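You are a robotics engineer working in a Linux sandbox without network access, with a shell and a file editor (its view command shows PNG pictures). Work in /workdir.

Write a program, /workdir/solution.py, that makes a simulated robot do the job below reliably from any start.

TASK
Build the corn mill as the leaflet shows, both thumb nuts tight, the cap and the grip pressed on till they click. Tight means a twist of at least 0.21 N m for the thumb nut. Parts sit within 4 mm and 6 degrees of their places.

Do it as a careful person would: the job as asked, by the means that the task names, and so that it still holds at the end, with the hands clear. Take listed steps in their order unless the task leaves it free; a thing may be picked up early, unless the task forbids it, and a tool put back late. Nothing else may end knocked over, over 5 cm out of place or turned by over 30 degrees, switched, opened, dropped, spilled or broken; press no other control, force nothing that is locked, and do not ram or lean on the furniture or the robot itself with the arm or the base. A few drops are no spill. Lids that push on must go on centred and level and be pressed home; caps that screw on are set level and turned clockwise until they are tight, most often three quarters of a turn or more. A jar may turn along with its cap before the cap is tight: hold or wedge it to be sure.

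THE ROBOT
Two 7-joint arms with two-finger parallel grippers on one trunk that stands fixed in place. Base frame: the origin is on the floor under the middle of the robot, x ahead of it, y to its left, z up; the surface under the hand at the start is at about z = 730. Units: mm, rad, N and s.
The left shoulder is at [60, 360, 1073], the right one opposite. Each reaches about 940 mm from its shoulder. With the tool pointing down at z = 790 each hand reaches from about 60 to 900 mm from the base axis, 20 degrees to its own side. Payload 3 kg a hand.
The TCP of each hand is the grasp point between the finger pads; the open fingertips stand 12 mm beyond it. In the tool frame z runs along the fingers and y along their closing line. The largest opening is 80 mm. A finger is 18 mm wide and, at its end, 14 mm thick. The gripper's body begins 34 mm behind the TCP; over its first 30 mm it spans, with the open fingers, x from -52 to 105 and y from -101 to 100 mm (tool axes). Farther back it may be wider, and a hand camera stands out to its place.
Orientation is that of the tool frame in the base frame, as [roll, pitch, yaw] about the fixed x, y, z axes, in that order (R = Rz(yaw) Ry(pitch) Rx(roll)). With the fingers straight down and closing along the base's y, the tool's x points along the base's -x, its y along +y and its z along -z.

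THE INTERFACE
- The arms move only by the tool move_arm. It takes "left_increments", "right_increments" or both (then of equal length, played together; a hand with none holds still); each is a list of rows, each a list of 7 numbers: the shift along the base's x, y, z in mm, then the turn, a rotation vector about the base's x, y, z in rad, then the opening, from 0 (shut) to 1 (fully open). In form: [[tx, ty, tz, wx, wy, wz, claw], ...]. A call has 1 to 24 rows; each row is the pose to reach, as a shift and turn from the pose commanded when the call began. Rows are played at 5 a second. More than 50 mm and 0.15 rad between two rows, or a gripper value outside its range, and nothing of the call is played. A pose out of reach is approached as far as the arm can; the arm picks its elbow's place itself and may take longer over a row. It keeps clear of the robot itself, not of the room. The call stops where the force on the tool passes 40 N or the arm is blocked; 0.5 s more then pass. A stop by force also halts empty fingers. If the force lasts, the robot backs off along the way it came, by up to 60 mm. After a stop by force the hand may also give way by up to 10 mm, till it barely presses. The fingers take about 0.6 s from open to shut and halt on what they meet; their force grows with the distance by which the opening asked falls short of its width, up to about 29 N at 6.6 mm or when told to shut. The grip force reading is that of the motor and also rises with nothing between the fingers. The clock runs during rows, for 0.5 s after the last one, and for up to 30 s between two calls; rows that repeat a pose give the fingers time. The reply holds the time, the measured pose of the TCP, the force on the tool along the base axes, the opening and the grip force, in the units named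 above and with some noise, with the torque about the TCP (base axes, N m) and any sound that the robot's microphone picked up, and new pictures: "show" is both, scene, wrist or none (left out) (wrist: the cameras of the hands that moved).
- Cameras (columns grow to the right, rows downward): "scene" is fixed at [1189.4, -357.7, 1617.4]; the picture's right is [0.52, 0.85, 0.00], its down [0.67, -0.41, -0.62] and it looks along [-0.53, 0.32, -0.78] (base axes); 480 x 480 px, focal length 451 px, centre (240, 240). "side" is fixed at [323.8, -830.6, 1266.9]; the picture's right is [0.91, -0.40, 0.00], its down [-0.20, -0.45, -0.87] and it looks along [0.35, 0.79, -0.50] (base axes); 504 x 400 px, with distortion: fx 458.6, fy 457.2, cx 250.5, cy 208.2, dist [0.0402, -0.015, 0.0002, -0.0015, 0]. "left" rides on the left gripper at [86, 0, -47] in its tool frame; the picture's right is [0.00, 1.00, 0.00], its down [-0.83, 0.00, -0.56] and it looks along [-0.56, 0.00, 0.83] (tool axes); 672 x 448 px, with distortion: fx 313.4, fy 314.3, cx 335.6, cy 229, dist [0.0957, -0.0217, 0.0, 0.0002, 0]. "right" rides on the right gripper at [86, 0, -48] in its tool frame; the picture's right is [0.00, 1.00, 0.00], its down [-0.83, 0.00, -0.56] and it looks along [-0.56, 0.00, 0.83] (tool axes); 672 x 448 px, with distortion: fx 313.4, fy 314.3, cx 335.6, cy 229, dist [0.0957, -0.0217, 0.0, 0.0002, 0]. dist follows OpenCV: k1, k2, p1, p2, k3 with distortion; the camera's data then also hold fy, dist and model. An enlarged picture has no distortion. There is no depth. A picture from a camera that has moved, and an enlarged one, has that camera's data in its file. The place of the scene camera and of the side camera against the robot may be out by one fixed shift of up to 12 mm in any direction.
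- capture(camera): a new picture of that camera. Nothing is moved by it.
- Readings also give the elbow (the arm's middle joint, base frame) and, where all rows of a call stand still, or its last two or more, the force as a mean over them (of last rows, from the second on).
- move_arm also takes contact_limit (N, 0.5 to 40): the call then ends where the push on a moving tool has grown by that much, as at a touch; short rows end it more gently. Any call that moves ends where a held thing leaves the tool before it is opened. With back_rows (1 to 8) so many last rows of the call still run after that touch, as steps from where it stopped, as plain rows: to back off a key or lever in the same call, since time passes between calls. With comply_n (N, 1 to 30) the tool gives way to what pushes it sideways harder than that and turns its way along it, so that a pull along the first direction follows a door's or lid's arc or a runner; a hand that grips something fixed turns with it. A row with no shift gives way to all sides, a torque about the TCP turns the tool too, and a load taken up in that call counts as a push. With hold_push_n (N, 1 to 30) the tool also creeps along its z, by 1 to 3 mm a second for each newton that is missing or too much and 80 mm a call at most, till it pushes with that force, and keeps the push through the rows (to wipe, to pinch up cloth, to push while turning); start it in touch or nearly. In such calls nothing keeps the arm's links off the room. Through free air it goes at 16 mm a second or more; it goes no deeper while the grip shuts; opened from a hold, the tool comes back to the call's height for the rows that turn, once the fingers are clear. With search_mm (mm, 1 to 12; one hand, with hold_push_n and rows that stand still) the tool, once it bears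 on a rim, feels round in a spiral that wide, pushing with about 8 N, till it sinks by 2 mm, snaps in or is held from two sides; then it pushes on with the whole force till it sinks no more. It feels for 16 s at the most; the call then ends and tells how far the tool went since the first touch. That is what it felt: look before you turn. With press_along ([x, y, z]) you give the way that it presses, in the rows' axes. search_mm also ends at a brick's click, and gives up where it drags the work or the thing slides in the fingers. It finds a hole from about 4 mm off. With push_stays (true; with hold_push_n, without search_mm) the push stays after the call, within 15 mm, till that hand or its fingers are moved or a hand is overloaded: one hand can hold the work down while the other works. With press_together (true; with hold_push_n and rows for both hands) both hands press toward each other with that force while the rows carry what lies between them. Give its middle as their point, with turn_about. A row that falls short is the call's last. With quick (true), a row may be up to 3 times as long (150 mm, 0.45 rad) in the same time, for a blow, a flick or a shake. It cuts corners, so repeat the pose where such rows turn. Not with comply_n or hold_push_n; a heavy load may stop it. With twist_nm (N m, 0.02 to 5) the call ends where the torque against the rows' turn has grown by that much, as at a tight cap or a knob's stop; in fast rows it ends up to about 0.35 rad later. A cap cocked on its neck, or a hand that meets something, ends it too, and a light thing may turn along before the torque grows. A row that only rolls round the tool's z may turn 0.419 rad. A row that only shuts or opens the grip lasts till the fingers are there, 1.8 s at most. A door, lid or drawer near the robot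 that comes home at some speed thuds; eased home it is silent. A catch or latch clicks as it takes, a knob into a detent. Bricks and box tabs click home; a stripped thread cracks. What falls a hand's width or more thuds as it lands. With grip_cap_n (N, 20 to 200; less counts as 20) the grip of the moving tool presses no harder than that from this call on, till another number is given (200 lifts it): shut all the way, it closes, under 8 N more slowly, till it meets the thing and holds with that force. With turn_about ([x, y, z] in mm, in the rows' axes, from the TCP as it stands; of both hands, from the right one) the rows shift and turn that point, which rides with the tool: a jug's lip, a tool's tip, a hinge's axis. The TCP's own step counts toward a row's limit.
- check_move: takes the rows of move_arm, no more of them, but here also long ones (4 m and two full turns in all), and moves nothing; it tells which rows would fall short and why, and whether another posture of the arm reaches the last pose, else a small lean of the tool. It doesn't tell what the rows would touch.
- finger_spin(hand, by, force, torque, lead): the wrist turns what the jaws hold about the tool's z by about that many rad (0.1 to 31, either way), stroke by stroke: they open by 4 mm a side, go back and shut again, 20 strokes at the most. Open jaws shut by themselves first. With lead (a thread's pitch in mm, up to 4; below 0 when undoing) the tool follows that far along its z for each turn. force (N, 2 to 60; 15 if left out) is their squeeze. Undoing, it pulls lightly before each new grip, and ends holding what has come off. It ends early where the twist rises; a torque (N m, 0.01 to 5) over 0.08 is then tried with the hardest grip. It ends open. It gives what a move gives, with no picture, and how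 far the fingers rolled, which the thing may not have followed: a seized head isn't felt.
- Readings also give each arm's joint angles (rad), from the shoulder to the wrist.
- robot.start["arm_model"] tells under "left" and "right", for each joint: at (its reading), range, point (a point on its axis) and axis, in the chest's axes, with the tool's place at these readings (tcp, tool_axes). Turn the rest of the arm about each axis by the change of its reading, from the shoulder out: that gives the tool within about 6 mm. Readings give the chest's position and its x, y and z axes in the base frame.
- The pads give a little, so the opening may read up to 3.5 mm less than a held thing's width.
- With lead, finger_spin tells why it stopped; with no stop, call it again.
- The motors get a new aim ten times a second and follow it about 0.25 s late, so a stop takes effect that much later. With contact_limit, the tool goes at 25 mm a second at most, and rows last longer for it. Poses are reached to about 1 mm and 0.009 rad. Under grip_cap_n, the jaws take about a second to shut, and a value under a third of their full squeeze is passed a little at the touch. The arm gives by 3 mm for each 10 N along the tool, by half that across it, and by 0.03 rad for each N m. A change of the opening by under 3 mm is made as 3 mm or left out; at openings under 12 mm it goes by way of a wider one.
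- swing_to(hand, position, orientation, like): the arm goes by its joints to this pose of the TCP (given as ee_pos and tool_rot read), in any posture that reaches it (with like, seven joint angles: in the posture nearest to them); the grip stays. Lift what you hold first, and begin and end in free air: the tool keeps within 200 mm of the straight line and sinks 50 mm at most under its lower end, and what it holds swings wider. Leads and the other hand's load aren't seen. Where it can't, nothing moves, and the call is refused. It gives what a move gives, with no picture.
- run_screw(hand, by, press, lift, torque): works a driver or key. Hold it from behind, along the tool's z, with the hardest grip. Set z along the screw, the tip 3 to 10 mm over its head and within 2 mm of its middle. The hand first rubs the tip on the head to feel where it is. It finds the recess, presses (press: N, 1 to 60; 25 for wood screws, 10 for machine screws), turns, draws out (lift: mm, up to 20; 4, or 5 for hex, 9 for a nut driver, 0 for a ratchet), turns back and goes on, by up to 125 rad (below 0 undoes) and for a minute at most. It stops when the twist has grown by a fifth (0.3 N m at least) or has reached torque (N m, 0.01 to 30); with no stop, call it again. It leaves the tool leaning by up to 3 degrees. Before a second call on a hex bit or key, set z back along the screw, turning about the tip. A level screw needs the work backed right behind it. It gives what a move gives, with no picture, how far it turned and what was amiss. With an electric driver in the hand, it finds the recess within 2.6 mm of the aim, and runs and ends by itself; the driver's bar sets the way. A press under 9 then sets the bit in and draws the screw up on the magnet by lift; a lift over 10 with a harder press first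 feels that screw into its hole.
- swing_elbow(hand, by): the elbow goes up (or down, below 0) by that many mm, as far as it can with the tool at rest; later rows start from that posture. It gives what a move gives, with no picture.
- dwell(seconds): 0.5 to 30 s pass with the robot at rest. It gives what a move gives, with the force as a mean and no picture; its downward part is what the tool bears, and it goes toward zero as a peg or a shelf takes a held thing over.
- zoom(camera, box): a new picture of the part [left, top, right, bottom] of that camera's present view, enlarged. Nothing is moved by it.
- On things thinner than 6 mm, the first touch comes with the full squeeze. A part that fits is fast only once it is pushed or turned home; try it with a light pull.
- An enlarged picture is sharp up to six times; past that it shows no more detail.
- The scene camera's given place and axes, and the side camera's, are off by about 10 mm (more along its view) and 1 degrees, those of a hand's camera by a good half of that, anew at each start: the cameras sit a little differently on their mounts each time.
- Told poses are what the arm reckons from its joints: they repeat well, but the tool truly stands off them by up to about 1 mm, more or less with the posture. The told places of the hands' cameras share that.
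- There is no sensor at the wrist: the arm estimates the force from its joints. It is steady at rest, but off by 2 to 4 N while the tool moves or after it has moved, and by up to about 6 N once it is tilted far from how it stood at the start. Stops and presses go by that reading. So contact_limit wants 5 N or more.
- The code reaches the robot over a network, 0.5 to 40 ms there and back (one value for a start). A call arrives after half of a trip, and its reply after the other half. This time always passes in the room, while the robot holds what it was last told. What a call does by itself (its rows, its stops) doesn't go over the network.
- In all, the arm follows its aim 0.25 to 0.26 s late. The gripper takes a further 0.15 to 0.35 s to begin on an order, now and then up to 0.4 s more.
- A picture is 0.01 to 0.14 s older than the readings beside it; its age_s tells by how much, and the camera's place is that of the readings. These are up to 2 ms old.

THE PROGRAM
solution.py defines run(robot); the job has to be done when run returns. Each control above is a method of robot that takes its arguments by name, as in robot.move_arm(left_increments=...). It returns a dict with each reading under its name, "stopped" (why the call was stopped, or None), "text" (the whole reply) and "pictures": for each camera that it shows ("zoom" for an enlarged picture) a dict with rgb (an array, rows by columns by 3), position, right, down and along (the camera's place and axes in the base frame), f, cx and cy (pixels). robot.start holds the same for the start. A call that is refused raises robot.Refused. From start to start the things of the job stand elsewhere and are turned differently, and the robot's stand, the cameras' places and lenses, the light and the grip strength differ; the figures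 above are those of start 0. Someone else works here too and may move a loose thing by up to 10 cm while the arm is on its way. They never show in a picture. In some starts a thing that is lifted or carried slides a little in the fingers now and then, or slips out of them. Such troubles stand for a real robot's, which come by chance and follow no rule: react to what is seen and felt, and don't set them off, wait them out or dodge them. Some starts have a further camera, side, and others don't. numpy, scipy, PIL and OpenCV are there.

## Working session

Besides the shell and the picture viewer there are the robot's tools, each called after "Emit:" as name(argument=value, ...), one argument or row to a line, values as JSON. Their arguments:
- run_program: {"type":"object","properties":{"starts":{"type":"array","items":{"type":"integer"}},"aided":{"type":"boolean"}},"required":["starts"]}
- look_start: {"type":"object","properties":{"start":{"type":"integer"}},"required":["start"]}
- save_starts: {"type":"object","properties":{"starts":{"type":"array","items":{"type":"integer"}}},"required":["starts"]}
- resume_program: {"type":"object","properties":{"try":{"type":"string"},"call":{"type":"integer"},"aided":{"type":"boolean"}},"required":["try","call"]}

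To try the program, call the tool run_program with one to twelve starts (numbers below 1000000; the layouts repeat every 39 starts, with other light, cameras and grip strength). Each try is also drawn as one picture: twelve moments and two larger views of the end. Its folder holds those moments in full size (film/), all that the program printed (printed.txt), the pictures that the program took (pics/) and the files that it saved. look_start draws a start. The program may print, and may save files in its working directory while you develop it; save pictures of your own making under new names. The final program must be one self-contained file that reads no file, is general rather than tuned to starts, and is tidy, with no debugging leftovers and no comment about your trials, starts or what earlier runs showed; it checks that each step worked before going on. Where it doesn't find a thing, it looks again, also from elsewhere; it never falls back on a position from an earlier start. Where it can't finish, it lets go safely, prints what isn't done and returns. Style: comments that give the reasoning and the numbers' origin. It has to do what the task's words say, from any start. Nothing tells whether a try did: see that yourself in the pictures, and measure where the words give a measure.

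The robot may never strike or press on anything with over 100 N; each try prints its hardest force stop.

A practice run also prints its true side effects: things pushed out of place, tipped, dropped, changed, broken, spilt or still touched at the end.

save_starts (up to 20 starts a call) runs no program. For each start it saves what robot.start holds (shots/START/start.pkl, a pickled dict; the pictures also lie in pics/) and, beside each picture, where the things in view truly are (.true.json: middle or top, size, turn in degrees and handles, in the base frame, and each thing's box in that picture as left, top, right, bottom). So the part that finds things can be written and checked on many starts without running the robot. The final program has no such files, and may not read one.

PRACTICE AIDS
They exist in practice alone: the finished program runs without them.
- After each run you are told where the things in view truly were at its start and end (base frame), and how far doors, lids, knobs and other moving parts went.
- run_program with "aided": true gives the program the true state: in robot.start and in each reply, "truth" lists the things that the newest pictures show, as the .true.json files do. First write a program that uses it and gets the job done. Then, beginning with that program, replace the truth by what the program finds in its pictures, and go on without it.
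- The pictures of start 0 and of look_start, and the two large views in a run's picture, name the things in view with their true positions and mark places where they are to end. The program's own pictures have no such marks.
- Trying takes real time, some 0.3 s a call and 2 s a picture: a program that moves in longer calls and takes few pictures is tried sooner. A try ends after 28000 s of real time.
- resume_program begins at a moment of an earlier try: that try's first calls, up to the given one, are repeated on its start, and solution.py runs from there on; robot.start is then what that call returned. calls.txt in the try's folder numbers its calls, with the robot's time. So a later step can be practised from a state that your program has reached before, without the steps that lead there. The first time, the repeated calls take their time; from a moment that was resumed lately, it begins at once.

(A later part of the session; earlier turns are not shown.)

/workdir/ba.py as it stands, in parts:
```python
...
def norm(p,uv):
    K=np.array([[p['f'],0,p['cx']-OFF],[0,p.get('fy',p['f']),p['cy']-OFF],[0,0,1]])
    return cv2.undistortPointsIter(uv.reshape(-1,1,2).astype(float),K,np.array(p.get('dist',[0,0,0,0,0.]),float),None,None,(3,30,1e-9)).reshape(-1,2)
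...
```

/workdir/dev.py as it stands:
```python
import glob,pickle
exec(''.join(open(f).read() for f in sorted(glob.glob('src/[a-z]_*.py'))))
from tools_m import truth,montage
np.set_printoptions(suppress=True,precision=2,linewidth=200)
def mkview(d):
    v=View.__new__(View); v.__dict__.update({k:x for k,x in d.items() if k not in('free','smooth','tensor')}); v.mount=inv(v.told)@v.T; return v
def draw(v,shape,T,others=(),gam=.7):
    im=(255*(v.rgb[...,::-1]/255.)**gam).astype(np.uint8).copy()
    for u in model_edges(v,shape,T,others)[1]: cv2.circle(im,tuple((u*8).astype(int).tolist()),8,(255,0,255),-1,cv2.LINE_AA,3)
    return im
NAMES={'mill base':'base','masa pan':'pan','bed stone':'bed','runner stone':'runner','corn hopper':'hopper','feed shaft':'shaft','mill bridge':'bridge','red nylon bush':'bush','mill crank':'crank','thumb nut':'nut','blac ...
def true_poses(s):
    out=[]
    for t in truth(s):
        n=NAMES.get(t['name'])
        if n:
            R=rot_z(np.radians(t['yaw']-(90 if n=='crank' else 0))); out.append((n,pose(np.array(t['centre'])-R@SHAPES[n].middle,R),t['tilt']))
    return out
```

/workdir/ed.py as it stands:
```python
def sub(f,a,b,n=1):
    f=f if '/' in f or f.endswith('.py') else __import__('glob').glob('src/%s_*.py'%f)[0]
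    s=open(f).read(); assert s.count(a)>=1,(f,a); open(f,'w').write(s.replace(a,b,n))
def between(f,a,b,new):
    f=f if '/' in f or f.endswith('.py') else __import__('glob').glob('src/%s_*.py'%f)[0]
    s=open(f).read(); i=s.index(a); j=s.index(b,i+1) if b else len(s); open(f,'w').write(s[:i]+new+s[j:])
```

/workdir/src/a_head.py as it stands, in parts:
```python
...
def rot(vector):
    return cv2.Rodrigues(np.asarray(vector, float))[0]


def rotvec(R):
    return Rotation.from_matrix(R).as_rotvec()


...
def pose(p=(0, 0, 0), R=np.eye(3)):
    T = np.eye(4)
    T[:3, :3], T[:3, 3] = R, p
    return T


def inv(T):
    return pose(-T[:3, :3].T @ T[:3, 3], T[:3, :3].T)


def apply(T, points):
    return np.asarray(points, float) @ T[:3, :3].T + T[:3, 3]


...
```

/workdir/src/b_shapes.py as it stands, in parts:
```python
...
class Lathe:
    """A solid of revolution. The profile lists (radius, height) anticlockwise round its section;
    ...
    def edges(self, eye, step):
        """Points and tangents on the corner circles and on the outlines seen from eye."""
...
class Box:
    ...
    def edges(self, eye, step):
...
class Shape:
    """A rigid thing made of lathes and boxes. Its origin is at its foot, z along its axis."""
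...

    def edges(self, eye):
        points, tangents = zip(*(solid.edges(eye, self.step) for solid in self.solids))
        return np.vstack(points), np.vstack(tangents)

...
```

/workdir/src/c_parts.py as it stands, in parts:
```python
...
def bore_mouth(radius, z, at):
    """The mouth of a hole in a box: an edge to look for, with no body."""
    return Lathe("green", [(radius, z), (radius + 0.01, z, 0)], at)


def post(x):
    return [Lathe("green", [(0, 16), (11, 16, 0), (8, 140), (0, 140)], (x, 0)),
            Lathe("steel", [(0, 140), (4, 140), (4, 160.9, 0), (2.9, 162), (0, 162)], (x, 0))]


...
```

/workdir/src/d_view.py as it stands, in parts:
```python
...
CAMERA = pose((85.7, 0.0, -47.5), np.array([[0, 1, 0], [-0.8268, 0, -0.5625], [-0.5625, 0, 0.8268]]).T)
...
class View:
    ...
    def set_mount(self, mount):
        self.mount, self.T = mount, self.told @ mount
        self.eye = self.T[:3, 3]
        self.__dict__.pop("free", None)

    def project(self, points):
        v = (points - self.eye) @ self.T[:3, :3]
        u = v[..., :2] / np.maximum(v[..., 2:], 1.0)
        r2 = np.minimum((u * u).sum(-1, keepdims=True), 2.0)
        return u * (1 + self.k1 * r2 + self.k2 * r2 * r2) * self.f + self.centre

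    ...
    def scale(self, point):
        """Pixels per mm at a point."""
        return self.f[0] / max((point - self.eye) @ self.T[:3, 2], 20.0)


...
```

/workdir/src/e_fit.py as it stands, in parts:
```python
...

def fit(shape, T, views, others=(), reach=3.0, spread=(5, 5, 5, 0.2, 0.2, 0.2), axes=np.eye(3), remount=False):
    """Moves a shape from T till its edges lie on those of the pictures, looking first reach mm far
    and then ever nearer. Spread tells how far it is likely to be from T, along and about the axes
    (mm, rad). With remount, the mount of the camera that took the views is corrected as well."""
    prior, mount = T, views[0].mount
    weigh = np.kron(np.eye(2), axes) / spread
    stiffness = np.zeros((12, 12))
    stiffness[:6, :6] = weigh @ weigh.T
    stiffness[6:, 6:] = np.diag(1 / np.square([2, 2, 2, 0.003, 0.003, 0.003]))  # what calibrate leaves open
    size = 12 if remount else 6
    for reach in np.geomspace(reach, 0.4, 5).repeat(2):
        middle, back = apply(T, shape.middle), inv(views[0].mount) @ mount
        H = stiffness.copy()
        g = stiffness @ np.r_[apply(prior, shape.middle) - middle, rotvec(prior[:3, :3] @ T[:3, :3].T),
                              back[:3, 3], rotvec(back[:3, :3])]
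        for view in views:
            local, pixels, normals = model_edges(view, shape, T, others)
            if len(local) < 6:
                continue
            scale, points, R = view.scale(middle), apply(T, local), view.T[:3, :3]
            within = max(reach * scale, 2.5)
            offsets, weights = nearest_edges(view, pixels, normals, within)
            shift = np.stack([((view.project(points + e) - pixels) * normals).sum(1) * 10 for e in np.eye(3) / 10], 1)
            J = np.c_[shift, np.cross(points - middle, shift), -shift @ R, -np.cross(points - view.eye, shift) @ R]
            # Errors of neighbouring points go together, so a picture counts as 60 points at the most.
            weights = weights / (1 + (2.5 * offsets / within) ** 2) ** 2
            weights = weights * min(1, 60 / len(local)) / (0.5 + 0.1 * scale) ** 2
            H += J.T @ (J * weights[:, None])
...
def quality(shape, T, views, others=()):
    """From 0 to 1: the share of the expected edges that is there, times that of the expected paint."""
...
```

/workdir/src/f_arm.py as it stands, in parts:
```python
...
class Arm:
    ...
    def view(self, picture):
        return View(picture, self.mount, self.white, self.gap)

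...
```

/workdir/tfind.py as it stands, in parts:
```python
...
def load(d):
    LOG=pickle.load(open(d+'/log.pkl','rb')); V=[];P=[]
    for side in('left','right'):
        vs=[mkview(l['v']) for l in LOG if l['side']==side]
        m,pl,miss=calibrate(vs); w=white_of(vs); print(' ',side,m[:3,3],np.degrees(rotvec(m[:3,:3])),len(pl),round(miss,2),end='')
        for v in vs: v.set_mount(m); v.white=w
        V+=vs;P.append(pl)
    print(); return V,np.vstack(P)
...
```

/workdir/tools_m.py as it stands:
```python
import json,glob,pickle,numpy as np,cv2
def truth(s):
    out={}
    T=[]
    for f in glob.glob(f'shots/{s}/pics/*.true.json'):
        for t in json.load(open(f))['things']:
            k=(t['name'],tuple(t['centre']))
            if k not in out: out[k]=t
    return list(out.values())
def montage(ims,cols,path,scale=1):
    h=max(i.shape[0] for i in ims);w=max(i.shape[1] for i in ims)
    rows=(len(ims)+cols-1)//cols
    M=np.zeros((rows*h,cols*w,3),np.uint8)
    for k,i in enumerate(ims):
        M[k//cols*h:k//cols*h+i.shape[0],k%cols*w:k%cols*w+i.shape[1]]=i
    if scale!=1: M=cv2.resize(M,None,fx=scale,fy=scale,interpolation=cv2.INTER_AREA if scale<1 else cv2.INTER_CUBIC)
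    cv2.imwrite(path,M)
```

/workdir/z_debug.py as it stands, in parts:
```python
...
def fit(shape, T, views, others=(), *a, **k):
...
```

View /workdir/m1.png

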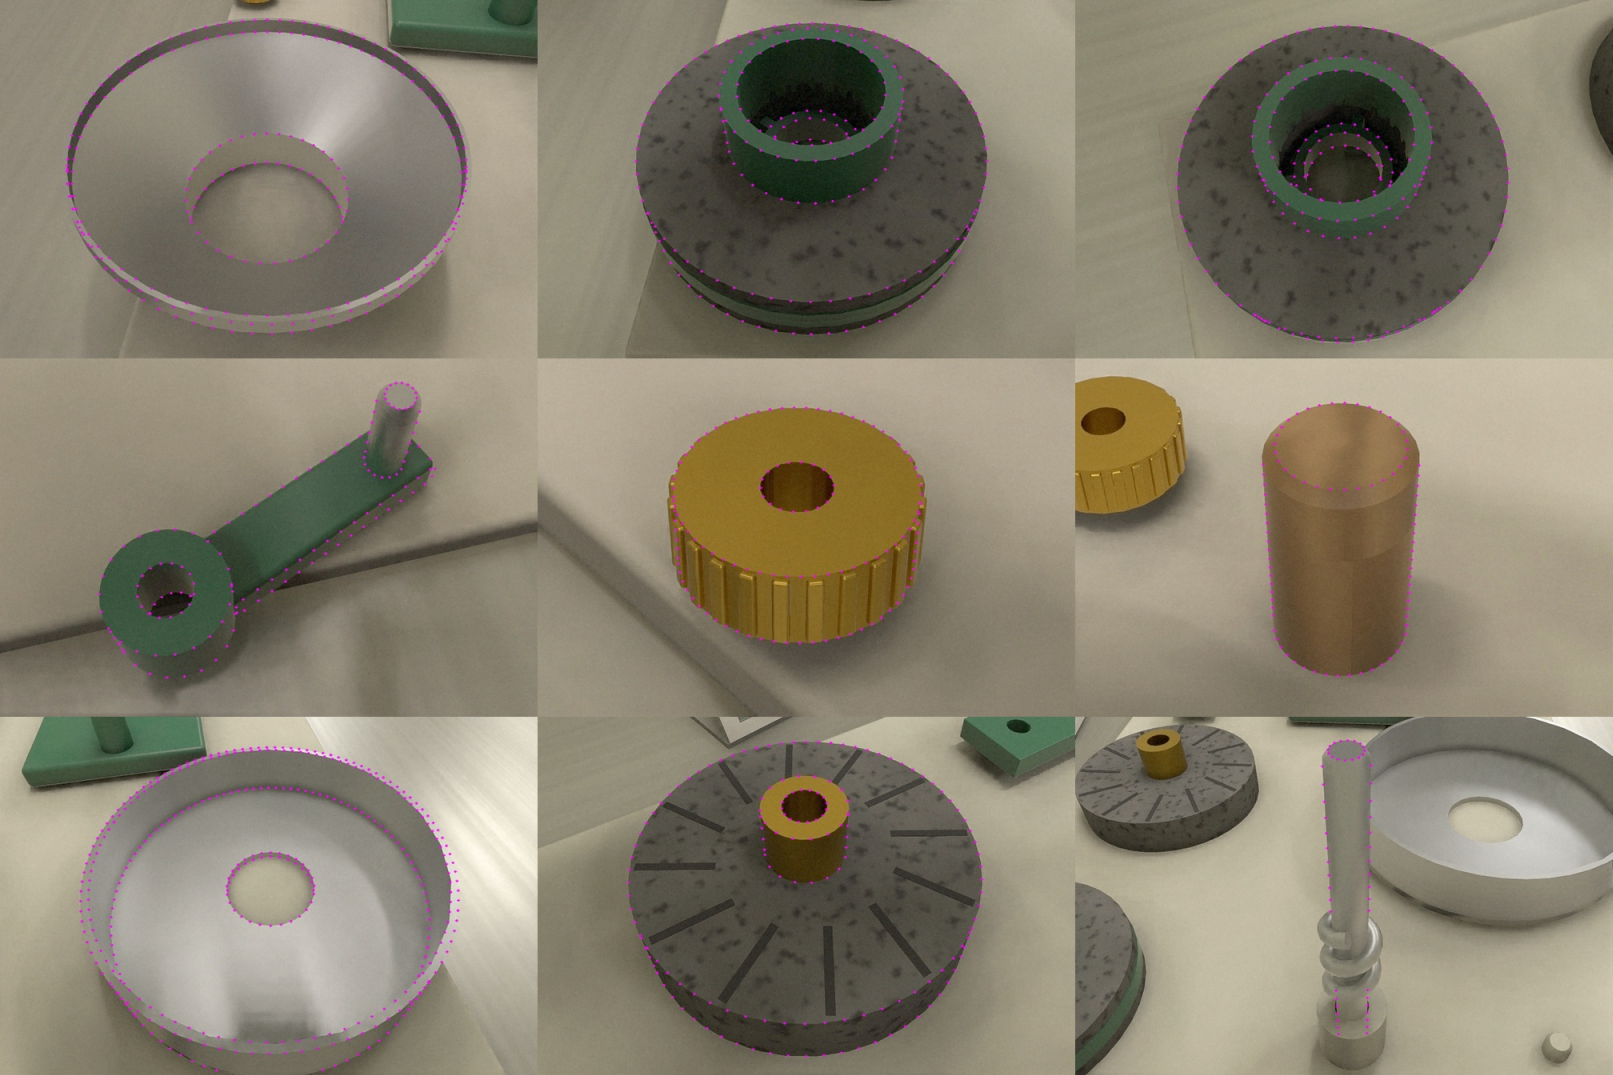

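```bash
cd /workdir && python3 - <<'EOF'
from ed import *
between('c','def post(x):','BOARD = Shape','''def post(x):
    return [Lathe("green", [(0, 18), (10.9, 18, 0), (8, 140), (0, 140)], (x, 0)),
            Lathe("steel", [(0, 140), (4, 140), (4, 161, 0), (3, 162), (0, 162)], (x, 0))]


STUD_X, STUD_TOP, PIN_X = 108.0, 162.0, 64.0

SHAPES = {
    # The plate is 18 mm thick; its rounded edge shows 2 mm lower.
    "base": Shape(Box("green", (-124.8, 124.8), (-59.7, 59.7), (0, 16)),
                  Lathe("green", [(0, 18), (21.9, 18), (21.9, 37, 0), (19.9, 40), (0, 40)]),
                  Lathe("steel", [(0, 40), (12, 40, 0), (12, 49, 0), (9.5, 52), (0, 52)]),
                  *post(-STUD_X), *post(STUD_X)),
    "pan": Shape(Lathe("steel", [(22.6, 0), (82, 0), (82, 34), (79, 34), (79, 4), (22.6, 4)])),
    "bed": Shape(Lathe("stone", [(12.6, 0), (55, 0), (55, 22), (13, 22, 0), (6.6, 22, 0), (6.6, 12, 0), (12.6, 12, 0)]),
                 Lathe("brass", [(6.6, 22, 0), (13, 22), (13, 42), (6.6, 42)])),
    "runner": Shape(Lathe("stone", [(13.8, 0), (55, 0), (55, 22), (21.8, 22, 0), (21.8, 12, 0), (13.8, 12)]),
                    Lathe("green", [(21.8, 22, 0), (27, 22), (27, 42), (21.8, 42)])),
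    "hopper": Shape(Lathe("steel", [(29.5, 0), (31.5, 0, 0), (31.5, 17, 0), (64.2, 43.2), (64.2, 50, 0), (62.4, 50),
                                    (62.4, 44.1), (29.5, 17.9)])),
    # The shaft's worm, from 40 to 80 mm, has no plain outline and is left out.
    "shaft": Shape(Lathe("steel", [(0, 0), (4.5, 0), (6, 1.5, 0), (6, 40, 0), (0, 40)]),
                   Lathe("steel", [(0, 80), (6, 80, 0), (6, 139.5, 0), (4.5, 141), (0, 141)])),
    "bridge": Shape(Box("green", (-124, 124), (-16, 16), (0, 10)), bore_mouth(10.6, 10, (0, 0)),
                    bore_mouth(4.7, 10, (-STUD_X, 0)), bore_mouth(4.7, 10, (STUD_X, 0))),
    "nut": Shape(Lathe("brass", [(4.3, 0), (8, 0), (8, 5), (14.5, 5), (14.5, 16), (4.3, 16)])),
    "bush": Shape(Lathe("red", [(6.5, 0), (10, 0), (10, 9), (15.5, 9), (15.5, 19), (6.5, 19)])),
    "crank": Shape(Lathe("green", [(6.3, 0), (14.5, 0), (14.5, 20), (6.3, 20)]),
                   Box("green", (12, 73.8), (-8.7, 8.7), (2, 11.3)),
                   Lathe("steel", [(0, 12), (5, 12), (5, 38.5, 0), (3.5, 40), (0, 40)], (PIN_X, 0))),
    "cap": Shape(Lathe("black", [(6.3, 0), (12, 0), (12, 16), (10, 18), (0, 18), (0, 13), (6.3, 13, 0)])),
    "grip": Shape(Lathe("wood", [(5.3, 0), (12, 0), (12, 40, 0), (10, 42), (0, 42), (0, 29), (5.3, 29, 0)])),
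}
''')
between('i','STEPS = {','# Coloured','''STEPS = {"pan": ("base", 40, 18), "bed": ("base", 52, 40), "runner": ("bed", 82, 62), "hopper": ("runner", 104, 84),
         "shaft": ("bed", 82, 52), "bridge": ("base", 162, 140), "nut1": ("base", 162, 150), "nut2": ("base", 162, 150),
         "bush": ("shaft", 193, 141), "crank": ("shaft", 193, 160), "cap": ("shaft", 193, 180), "grip": ("crank", 200, 172)}
''')
EOF
sed -n 160,250p runs/012_start0/printed.txt | cut -c1-260
```

```text
[138 327s]     move_arm l {} p [645.4 -31.4 861.8] F [0.9, -0.4, -5.6] M [-0.03, 0.27, -0.21] gap 53.9 left joints allow a turn about the tool's z of: [3.84, -2.618]
[139 328s]     move_arm l {} p [644.9 -32.4 861.3] F [0.4, 1.6, -6.3] M [-0.19, 0.15, -0.19] gap 53.9 left joints allow a turn about the tool's z of: [3.84, -2.618]
[140 329s]     move_arm l {} p [645.1 -32.  861.8] F [-0.1, -0.4, -5.2] M [0.03, 0.08, -0.16] gap 53.9 left joints allow a turn about the tool's z of: [4.014, -2.618]
[141 332s]     move_arm l {'contact_limit': 8} p [645.4 -32.6 839.2] F [0.8, 0.6, -3.0] M [-0.07, 0.21, 0.08] gap 53.9 left joints allow a turn about the tool's z of: [4.014, -2.618] | stopped in row 1 (left hand): the force on the tool changed by as much as w
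runner short of home by 1.6
[142 335s]     move_arm l {} p [645.4 -32.6 839.2] F [0.5, -0.5, -0.7] M [0.07, 0.13, 0.08] gap 75.8 left joints allow a turn about the tool's z of: [4.014, -2.618]
[143 336s]     move_arm l {} p [645.1 -31.9 914.7] F [-0.3, -0.4, -0.3] M [0.04, 0.01, -0.28] gap 75.8 left joints allow a turn about the tool's z of: [3.84, -2.269]
[144 337s]   fit 17 place runner at [646.1 -33.  803.1] tilt 0.1 d=[ 0.01 -0.23  1.36] r=[-0.   0.1  0. ] q 0.87
[144 339s] plan hopper left cost 1.29 pick [ 549. -208.  796.] yaw -14 lean 2 place [709. -25. 880.] yaw -83 lean 0 1.3s
[144 339s] ==== pick hopper
[145 341s]     move_arm l {} p [ 550.9 -209.   861.1] F [-0.3, -1.3, -0.2] M [0.27, -0.03, -0.16] gap 23.5 left joints allow a turn about the tool's z of: [4.712, -1.396]
[146 343s]     move_arm l {} p [ 551.  -208.9  860.9] F [0.4, -1.6, -0.7] M [0.33, 0.02, -0.16] gap 23.5 left joints allow a turn about the tool's z of: [4.712, -1.396]
[147 344s]   fit 18 pick hopper at [ 534.3 -269.6  741.4] tilt 0.1 d=[1.49 0.25 1.06] r=[ 0.  -1.5 -0. ] q 0.89
[148 345s]     move_arm l {} p [ 549.7 -208.4  823.3] F [1.0, -0.4, -1.2] M [0.13, 0.1, -0.27] gap 23.5 left joints allow a turn about the tool's z of: [4.712, -1.571]
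[149 346s]     move_arm l {'contact_limit': 10} p [ 549.1 -207.7  797.4] F [0.8, 1.1, -1.5] M [0.06, 0.21, -0.18] gap 23.5 left joints allow a turn about the tool's z of: [4.712, -1.571]
[150 347s]     move_arm l {} p [ 549.8 -208.4  797.5] F [0.8, -0.5, 0.6] M [0.16, 0.2, -0.14] gap 23.5 left joints allow a turn about the tool's z of: [4.712, -1.571]
[151 347s]     move_arm l {} p [ 550.  -208.3  797.7] F [1.3, -1.8, -0.3] M [0.32, 0.2, -0.2] gap 23.5 left joints allow a turn about the tool's z of: [4.712, -1.571]
[152 348s]     move_arm l {} p [ 549.3 -207.9  797.4] F [0.4, -0.8, -1.8] M [0.19, 0.1, -0.32] gap 23.5 left joints allow a turn about the tool's z of: [4.712, -1.571]
[153 352s]     move_arm l {} p [ 549.4 -208.   797.7] F [1.6, -1.1, -0.6] M [0.14, 0.12, -0.27] gap 2.6 left joints allow a turn about the tool's z of: [4.712, -1.571]
[154 354s]     move_arm l {} p [ 549.  -207.4  832.6] F [-0.4, 1.6, -0.7] M [-0.03, 0.07, -0.16] gap 2.6 left joints allow a turn about the tool's z of: [4.712, -1.571]
[155 361s]     move_arm l {} p [708.8 -25.2 923.7] F [0.8, -0.8, 0.8] M [-0.01, 0.17, -0.05] gap 2.4 left joints allow a turn about the tool's z of: [3.142, -2.967]
[156 363s]     move_arm l {} p [708.8 -25.6 923.5] F [1.4, -0.9, 0.8] M [-0.01, 0.26, -0.05] gap 2.4 left joints allow a turn about the tool's z of: [3.142, -2.967]
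[157 364s]   fit 19 look_in_hand hopper at [646.3 -32.8 864.4] tilt 2.4 d=[ 0.29  0.74 -2.98] r=[ 2.3 -0.3 -0. ] q 0.39
[157 364s] look_in_hand hold [  0.7  -62.81  59.18] [-0.04 -0.01 -1.  ] 1.1s
[158 365s]   fit 20 look_at_mill base at [645.7 -33.2 741.8] tilt 0.0 d=[-0.46 -0.4   0.01] r=[0.  0.  0.2] q 0.55
[159 366s]   fit 21 look_at_mill runner at [645.9 -32.8 803. ] tilt 0.0 d=[ 0.25  0.59 -0.14] r=[ 0. -0.  0.] q 0.40
[160 368s]     move_arm l {} p [708.6 -23.4 917.9] F [-0.8, -0.1, -0.3] M [-0.01, -0.1, -0.09] gap 2.4 left joints allow a turn about the tool's z of: [3.142, -2.967]
[161 369s]     move_arm l {} p [708.9 -23.4 905.3] F [-0.8, 1.1, -2.3] M [-0.07, 0.03, -0.05] gap 2.4 left joints allow a turn about the tool's z of: [3.142, -2.967]
[162 370s]     move_arm l {} p [708.9 -22.9 906.7] F [1.6, 2.1, -1.3] M [-0.12, 0.18, -0.05] gap 2.4 left joints allow a turn about the tool's z of: [3.142, -2.967]
[163 371s]     move_arm l {} p [708.8 -23.  906.3] F [0.7, 1.1, -0.2] M [-0.05, 0.15, -0.03] gap 2.4 left joints allow a turn about the tool's z of: [3.142, -2.967]
[164 376s]     move_arm l {'contact_limit': 8} p [709.4 -22.4 898.3] F [0.0, 0.2, -0.8] M [-0.05, 0.1, -0.09] gap 2.4 left joints allow a turn about the tool's z of: [3.142, -2.967] | stopped in row 1 (left hand): the force on the tool changed by as much as wa
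hopper short of home by 16.1
[165 379s]     move_arm l {} p [708.7 -23.6 898.3] F [1.3, 1.7, -1.5] M [-0.17, 0.16, -0.1] gap 23.5 left joints allow a turn about the tool's z of: [3.142, -2.967]
[166 380s]     move_arm l {} p [708.7 -23.7 960.1] F [0.6, -0.3, -1.8] M [0.04, 0.13, -0.12] gap 23.5 left joints allow a turn about the tool's z of: [3.142, -2.967]
[167 381s]   fit 22 place hopper at [647.3 -29.9 827.1] tilt 1.9 d=[1.68 3.27 3.38] r=[ 1.6 -1.   0. ] q 0.13
[167 381s] plan shaft left cost 0.17 pick [641. 352. 869.] yaw -1 lean 1 place [646. -33. 920.] yaw -39 lean 0 0.4s
[167 381s] ==== pick shaft
[168 384s]     move_arm l {} p [640.5 353.7 909.5] F [0.1, 0.8, 1.4] M [-0.01, 0.01, -0.04] gap 34.3 left joints allow a turn about the tool's z of: [4.189, -2.094]
[169 385s]     move_arm l {} p [640.3 352.8 909.4] F [0.4, 0.2, 1.7] M [0.03, 0.06, -0.06] gap 34.3 left joints allow a turn about the tool's z of: [4.189, -2.094]
[170 386s]   fit 23 pick shaft at [639.5 352.5 741. ] tilt 0.4 d=[-0.16 -0.78  0.12] r=[-0.5  0.   0. ] q 0.86
[171 387s]     move_arm l {} p [640.7 351.6 894.3] F [0.8, -0.5, 0.0] M [0.17, 0.08, -0.16] gap 34.3 left joints allow a turn about the tool's z of: [4.189, -2.094]
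[172 388s]     move_arm l {'contact_limit': 10} p [640.2 353.3 868.2] F [1.6, 0.7, 1.3] M [0.01, 0.28, -0.13] gap 34.3 left joints allow a turn about the tool's z of: [4.363, -2.618]
[173 389s]     move_arm l {} p [640.5 353.8 869.3] F [0.3, -1.0, 1.0] M [0.04, 0.07, -0.13] gap 34.3 left joints allow a turn about the tool's z of: [4.363, -2.793]
[174 390s]     move_arm l {} p [640.8 351.8 869.1] F [-0.3, 0.3, 1.7] M [-0.09, 0.05, -0.15] gap 34.3 left joints allow a turn about the tool's z of: [4.363, -2.618]
[175 391s]     move_arm l {} p [640.5 353.2 868.9] F [1.6, -0.6, 1.0] M [0.06, 0.25, -0.14] gap 34.3 left joints allow a turn about the tool's z of: [4.363, -2.618]
[176 394s]     move_arm l {} p [640.5 353.1 868.9] F [1.6, -0.7, 1.0] M [0.06, 0.25, -0.14] gap 11.7 left joints allow a turn about the tool's z of: [4.363, -2.618]
[177 396s]     move_arm l {} p [640.2 353.3 903.8] F [1.0, 0.8, -1.4] M [-0.23, 0.13, -0.26] gap 11.7 left joints allow a turn about the tool's z of: [4.189, -2.094]
[178 401s]     move_arm l {} p [ 646.1  -33.4 1033.9] F [0.5, -0.8, -0.4] M [0.1, 0.18, -0.14] gap 11.7 left joints allow a turn about the tool's z of: [4.014, -2.094]
[179 403s]     move_arm l {} p [ 646.   -33.3 1033.8] F [0.8, 0.0, -1.5] M [0.04, 0.21, -0.16] gap 11.7 left joints allow a turn about the tool's z of: [4.014, -2.094]
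[180 404s]   fit 24 look_in_hand shaft at [647.1 -34.1 905.7] tilt 0.4 d=[ 1.1  -0.7  -0.07] r=[-0.4 -0.2 -0. ] q 0.75
[180 404s] look_in_hand hold [ -1.3    0.15 128.07] [ 0.01  0.   -1.  ] 1.1s
[181 405s]   fit 25 look_at_mill base at [645.8 -32.7 741.6] tilt 0.0 d=[ 0.12  0.52 -0.12] r=[-0.   0.  -0.1] q 0.82
[182 406s]   fit 26 look_at_mill bed at [645.6 -32.5 781.1] tilt 0.1 d=[ 0.06 -0.11  0.09] r=[-0. -0.  0.] q 0.76
[183 407s]     move_arm l {} p [644.7 -32.8 964.4] F [2.4, -1.1, -0.7] M [0.17, 0.21, -0.2] gap 11.7 left joints allow a turn about the tool's z of: [4.014, -2.094]
[184 409s]     move_arm l {} p [645.  -32.6 954.3] F [-1.4, -0.5, -2.3] M [0.09, -0.14, -0.18] gap 11.7 left joints allow a turn about the tool's z of: [4.014, -2.094]
[185 410s]     move_arm l {} p [645.  -32.5 953.9] F [1.7, -1.3, -0.9] M [0.25, 0.25, -0.13] gap 11.7 left joints allow a turn about the tool's z of: [4.014, -2.094]
[186 411s]     move_arm l {} p [644.6 -32.5 953.3] F [0.9, -1.5, -1.3] M [0.24, 0.2, -0.11] gap 11.7 left joints allow a turn about the tool's z of: [4.014, -2.094]
[187 418s]     move_arm l {'contact_limit': 8} p [645.7 -33.  921. ] F [-0.3, 0.7, 0.1] M [-0.26, 0.21, -0.2] gap 11.7 left joints allow a turn about the tool's z of: [4.014, -2.094] | stopped in row 1 (left hand): the force on the tool changed by as much as w
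shaft short of home by 1.3
[188 421s]     move_arm l {} p [645.8 -32.9 921. ] F [1.2, 0.5, -1.3] M [-0.17, 0.35, -0.22] gap 33.7 left joints allow a turn about the tool's z of: [4.014, -2.094]
[189 422s]     move_arm l {} p [645.4 -32.4 961. ] F [0.8, 0.1, -0.9] M [0.02, 0.15, -0.33] gap 33.7 left joints allow a turn about the tool's z of: [4.014, -2.094]
[190 423s]   fit 27 place shaft at [645.5 -32.3 793.2] tilt 0.3 d=[-0.25  0.37  1.6 ] r=[ 0.1  0.3 -0. ] q 0.88
[190 424s] plan bridge left cost 1.80 pick [381. -31. 746.] yaw -90 lean 12 place [646. -34. 903.] yaw -91 lean 12 0.4s
[190 424s] ==== pick bridge
[191 429s]     move_arm l {} p [379.9 -51.1 838.6] F [-0.1, 0.4, 1.2] M [0.01, -0.04, -0.19] gap 53.7 left joints allow a turn about the tool's z of: [3.665, -2.443]
[192 430s]     move_arm l {} p [380.3 -50.7 838.3] F [-0.6, 0.5, 1.4] M [0.01, -0.1, -0.22] gap 53.7 left joints allow a turn about the tool's z of: [3.665, -2.443]
[193 431s]   fit 28 pick bridge at [380.9 -30.7 729.3] tilt 0.3 d=[ 0.07 -0.78 -0.1 ] r=[0.1 0.1 0.1] q 0.98
[194 432s]     move_arm l {} p [380.5 -36.7 770.8] F [1.7, 1.6, 0.6] M [-0.01, 0.34, -0.1] gap 53.7 left joints allow a turn about the tool's z of: [3.665, -3.316]
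[195 433s]     move_arm l {'contact_limit': 10} p [380.9 -31.4 745.7] F [1.2, 0.6, 1.5] M [-0.01, 0.15, 0.01] gap 53.7 left joints allow a turn about the tool's z of: [3.665, -3.316]
[196 434s]     move_arm l {} p [381.2 -31.4 745.7] F [1.0, 1.3, 0.5] M [-0.09, 0.09, 0.05] gap 53.7 left joints allow a turn about the tool's z of: [3.665, -3.316]
[197 435s]     move_arm l {} p [381.1 -31.4 745.7] F [1.0, 1.3, 0.5] M [-0.1, 0.09, 0.05] gap 53.7 left joints allow a turn about the tool's z of: [3.665, -3.316]
[198 436s]     move_arm l {} p [381.1 -31.4 745.7] F [0.9, 1.3, 0.5] M [-0.09, 0.09, 0.04] gap 53.7 left joints allow a turn about the tool's z of: [3.665, -3.316]
[199 437s]     move_arm l {} p [380.7 -32.  746.3] F [-1.2, 1.8, -0.7] M [-0.02, -0.22, -0.05] gap 31.8 left joints allow a turn about the tool's z of: [3.665, -3.316]
[200 439s]     move_arm l {} p [380.8 -31.7 781.3] F [0.7, -0.6, -3.3] M [0.09, 0.25, -0.2] gap 31.8 left joints allow a turn about the tool's z of: [3.665, -3.316]
[201 443s]     move_arm l {} p [645.7 -33.7 972.5] F [1.7, 0.7, -6.1] M [-0.04, 0.33, -0.29] gap 31.8 left joints allow a turn about the tool's z of: [3.142, -2.967]
[202 443s]     move_arm l {} p [645.6 -34.  972.9] F [1.7, 0.8, -6.0] M [-0.05, 0.33, -0.29] gap 31.8 left joints allow a turn about the tool's z of: [3.142, -2.967]
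[203 445s]   fit 29 look_in_hand bridge at [646.3 -33.  955.7] tilt 0.2 d=[ 0.61  0.14 -0.59] r=[-0.3  0.4 -0.1] q 0.96
[203 445s] look_in_hand hold [-2.61  0.6  17.04] [ 0.21  0.01 -0.98] 1.1s
[204 446s]   fit 30 look_at_mill base at [645.6 -32.7 741.6] tilt 0.0 d=[-0.23  0.    0.  ] r=[-0.   0.  -0.2] q 0.00
[205 447s]     move_arm l {} p [644.8 -33.5 935.6] F [-1.7, 0.0, -4.8] M [0.05, -0.11, -0.04] gap 31.8 left joints allow a turn about the tool's z of: [3.142, -2.967]
[206 448s]     move_arm l {} p [644.7 -33.7 924.9] F [0.6, -0.2, -3.7] M [0.03, 0.12, -0.18] gap 31.8 left joints allow a turn about the tool's z of: [3.142, -2.967]
[207 451s]     move_arm l {'contact_limit': 8} p [645.  -33.7 904.1] F [1.8, 0.1, -1.5] M [-0.2, 0.29, -0.21] gap 31.8 left joints allow a turn about the tool's z of: [3.142, -2.967]
bridge short of home by 5.3
[208 452s]     move_arm l {} p [645.1 -33.7 904.3] F [0.7, 0.7, 1.8] M [-0.13, 0.14, -0.15] gap 53.7 left joints allow a turn about the tool's z of: [3.142, -2.967]
[209 454s]     move_arm l {} p [645.2 -33.5 996. ] F [0.5, -0.3, 1.4] M [-0.07, 0.07, -0.16] gap 53.7 left joints allow a turn about the tool's z of: [3.142, -2.967]
[210 455s]   fit 31 place bridge at [646.9 -32.8 881. ] tilt 5.4 d=[ 1.32 -0.14 -0.65] r=[-0.4 -5.4  0. ] q 0.92
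[210 459s] plan nut1 right cost 3.59 pick [ 672. -207.  757.] yaw 109 lean 9 place [ 644. -141.  909.] yaw 93 lean 12 3.5s
[210 459s] ==== pick nut1
[211 463s]     move_arm l {} p [ 450.1  360.  1079.1] F [1.7, -0.3, 0.3] M [0.38, 0.45, -0.28] gap 53.7 left joints allow a turn about the tool's z of: [4.538, -2.967]
[212 467s]     move_arm r {} p [ 674.3 -214.9  811.6] F [-2.4, -0.8, 1.0] M [-0.12, -0.2, -0.01] gap 50.8 right joints allow a turn about the tool's z of: [4.363, -2.443]
[213 467s]     move_arm r {} p [ 674.2 -214.6  811.6] F [-2.5, -0.9, 0.8] M [-0.1, -0.22, -0.01] gap 50.8 right joints allow a turn about the tool's z of: [4.363, -2.443]
```

```bash
cd /workdir && cat > t6.py <<'EOF'
from dev import *
F=pickle.load(open('runs/012_start0/fits.pkl','rb'))
def unslim(d):
    d=dict(d); d['rgb']=cv2.imdecode(d['rgb'],1); return mkview(d)
ims=[]
for n in (6,19):
    f=[x for x in F if x['n']==n][0]; v=unslim(f['views'][0]); tool=v.told@inv(CAMERA); sh=SHAPES[f['name']]; best=[]
    for a in np.radians(np.arange(-30,31,3)):
        T0=tool@pose((0,0,8),rot((a,0,0)))@pose((0,0,-8))@inv(tool)@f['T0']
        T=fit(sh,T0,[v],[],4,(2,2,3,.1,.1,.02),tool[:3,:3]); best.append((quality(sh,T,[v]),np.degrees(a),T))
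    best.sort(key=lambda x:-x[0]); q,a,T=best[0]; h=inv(tool)@T
    print([(round(q,2),round(a)) for q,a,_ in best[:8]]); print(h[:3,3],np.degrees(rotvec(T[:3,:3]@f['T0'][:3,:3].T))@tool[:3,:3],(inv(tool)@f['T0'])[:3,3])
    ims.append(draw(v,sh,T)[::-1,::-1])
ims+=[cv2.imread('runs/012_start0/fit_%03d.jpg'%k) for k in (22,31)]
montage(ims,2,'m1.png',1)
EOF
python3 t6.py
```

```text
[(np.float64(0.7), 0), (np.float64(0.55), 3), (np.float64(0.53), -3), (np.float64(0.49), -6), (np.float64(0.41), 6), (np.float64(0.39), -9), (np.float64(0.37), 12), (np.float64(0.35), 9)]
[  3.7  -78.33  22.06] [-1.42  0.74 -0.  ] [ -0.16 -80.62  22.86]
[(np.float64(0.65), -3), (np.float64(0.64), 0), (np.float64(0.41), -6), (np.float64(0.38), 6), (np.float64(0.31), 21), (np.float64(0.3), 3), (np.float64(0.29), -15), (np.float64(0.28), 24)]
[  1.85 -61.65  59.6 ] [-2.64  2.02  0.05] [ -0.01 -63.82  56.95]
```

View /workdir/m1.png

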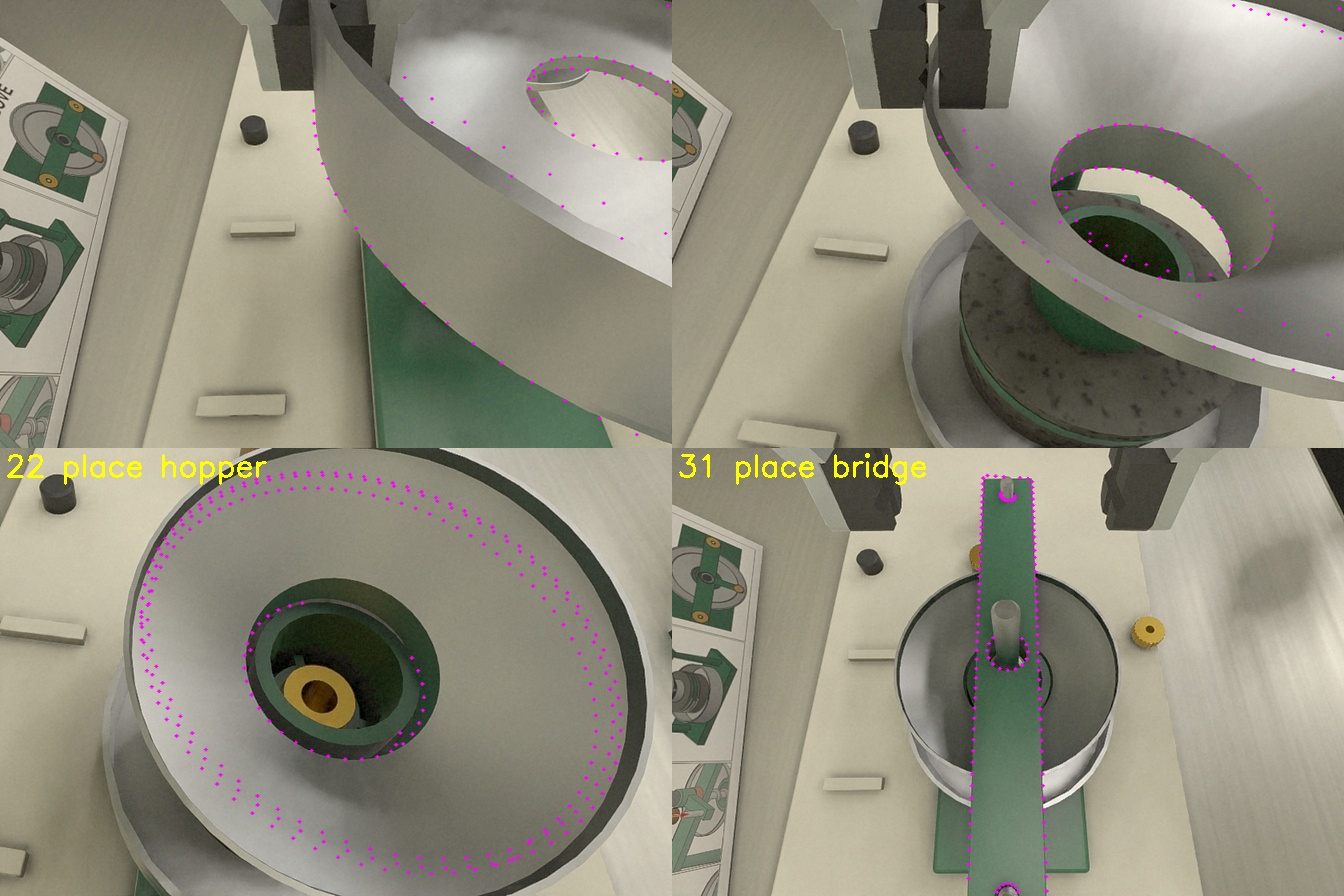

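```bash
cd /workdir && python3 - <<'EOF'
from ed import *
sub('b','''    def edges(self, eye):
        points, tangents = zip(*(solid.edges(eye, self.step) for solid in self.solids))''','''    def edges(self, eye):
        step = min(self.step, max(1.5, np.linalg.norm(eye - self.middle) / 55))  # finer from close by
        points, tangents = zip(*(solid.edges(eye, step) for solid in self.solids))''')
sub('e','''axes=np.eye(3), remount=False):''','''axes=np.eye(3), pivot=None,
        remount=False):''')
sub('e','''    (mm, rad). With remount, the mount of the camera that took the views is corrected as well."""
    prior, mount = T, views[0].mount
''','''    (mm, rad) through the pivot, which is its middle unless given. With remount, the mount of the
    camera that took the views is corrected as well."""
    prior, mount = T, views[0].mount
    pivot = shape.middle if pivot is None else apply(inv(T), pivot)
''')
sub('e','middle, back = apply(T, shape.middle), inv','middle, back = apply(T, pivot), inv')
sub('e','np.r_[apply(prior, shape.middle) - middle','np.r_[apply(prior, pivot) - middle')
sub('e','scale, points, R = view.scale(middle),','scale, points, R = view.scale(apply(T, shape.middle)),')
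EOF
cat > t6.py <<'EOF'
from dev import *
F=pickle.load(open('runs/012_start0/fits.pkl','rb'))
def unslim(d):
    d=dict(d); d['rgb']=cv2.imdecode(d['rgb'],1); return mkview(d)
ims=[]
for n in (6,19):
    f=[x for x in F if x['n']==n][0]; v=unslim(f['views'][0]); tool=v.told@inv(CAMERA); sh=SHAPES[f['name']]; best=[]
    print(v.mount[:3,3],np.degrees(rotvec(v.mount[:3,:3]))); v.set_mount(pose((-2.37,-.32,10.41),rot(np.radians((.22,0,.16)))))
    piv=apply(tool,(0,0,8))
    for a in np.radians(np.arange(-15,16,2.5)):
      for b in np.radians([-5,0,5]):
        T0=tool@pose((0,0,8),rot((a,b,0)))@pose((0,0,-8))@inv(tool)@f['T0']
        T=fit(sh,T0,[v],[],4,(2,2,3,.1,.1,.05),tool[:3,:3],piv); best.append((quality(sh,T,[v]),np.degrees(a),np.degrees(b),T))
    best.sort(key=lambda x:-x[0]); q,a,b,T=best[0]; h=inv(tool)@T
    print(np.array([x[:3] for x in best[:12]]).T); print(h[:3,3],np.degrees(rotvec(T[:3,:3]@f['T0'][:3,:3].T))@tool[:3,:3],(inv(tool)@f['T0'])[:3,3], (apply(T@inv(f['T0']),piv)-piv)@tool[:3,:3])
    ims.append(draw(v,sh,T)[::-1,::-1])
montage(ims,2,'m1.png',1.2)
EOF
python3 t6.py
```

```text
[-2.19 -0.67 11.22] [ 0.22 -0.04  0.16]
[[ 0.7   0.7   0.56  0.55  0.53  0.53  0.52  0.52  0.52  0.51  0.49  0.49]
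 [ 0.   -2.5   0.    5.   -2.5   7.5   2.5   2.5  12.5  10.   -5.   -7.5 ]
 [ 0.   -5.   -5.   -5.    0.   -5.   -5.    0.    0.   -5.    5.    0.  ]]
[  3.68 -78.41  21.3 ] [-1.2   0.89  2.1 ] [ -0.16 -80.62  22.86] [ 0.64  1.83 -3.22]
[-2.19 -0.67 11.22] [ 0.22 -0.04  0.16]
[[ 0.84  0.67  0.62  0.6   0.56  0.46  0.45  0.43  0.37  0.36  0.36  0.33]
 [-2.5   0.   -2.5  -2.5   0.   -5.    0.   -5.    5.   -7.5   7.5   5.  ]
 [-5.    0.    0.    5.    5.    0.   -5.   -5.   -5.    5.    0.    0.  ]]
[  3.04 -60.96  58.67] [-1.22  0.18  1.93] [ -0.01 -63.82  56.95] [0.78 1.76 0.37]
```

View /workdir/m1.png

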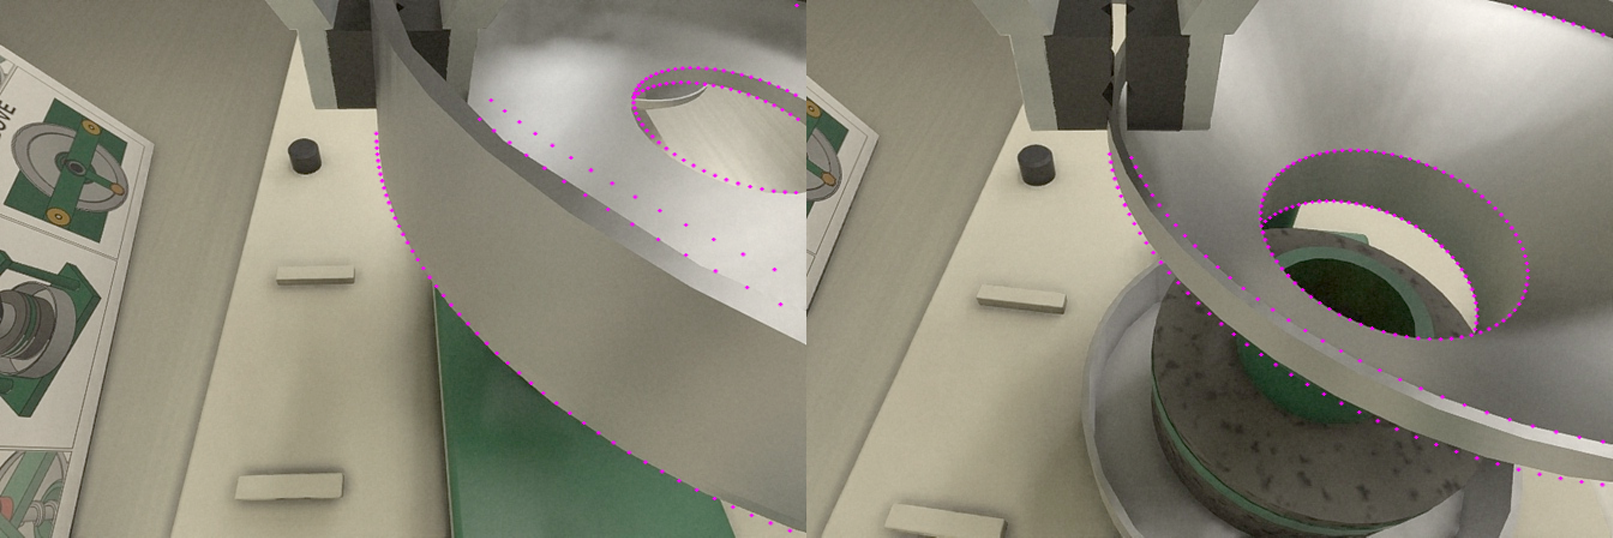

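```bash
cd /workdir && cat > t7.py <<'EOF'
from dev import *
F=pickle.load(open('runs/012_start0/fits.pkl','rb'))
def unslim(d):
    d=dict(d); d['rgb']=cv2.imdecode(d['rgb'],1); return mkview(d)
ims=[]
for n in (6,19,31):
    f=[x for x in F if x['n']==n][0]; v=unslim(f['views'][0]); tool=v.told@inv(CAMERA)
    v.set_mount(pose((-2.37,-.32,10.41),rot(np.radians((.22,0,.16))))); print(v.gap,v.f,v.centre,v.k1)
    im=(255*(v.rgb[...,::-1]/255.)**.6).astype(np.uint8); K=3; im=cv2.resize(im,None,fx=K,fy=K,interpolation=cv2.INTER_CUBIC)
    for s in(-1,1):
        P=[(9,s*v.gap/2,z) for z in np.arange(-12,12.1,2)]+[(9,s*(v.gap/2+y),12) for y in np.arange(0,14.1,2)]+[(x,s*v.gap/2,12) for x in range(-9,9,2)]
        for u in v.project(apply(tool,P)): cv2.circle(im,tuple(((u+.5)*K*8-4).astype(int).tolist()),16,(255,0,255),-1,cv2.LINE_AA,3)
    im=im[::-1,::-1]
    ims.append(im[:450,500:1300] if n!=31 else im[:450,200:1000]); 
    if n==31: ims.append(im[:450,1100:1900])
montage(ims,2,'m1.png',1)
EOF
python3 t7.py
```

```text
2.7 [327.4 327.4] [335.8 228. ] 0
2.4 [391.9 391.9] [398. 185.] 0
53.7 [334.5 334.5] [332.7 233.4] 0
```

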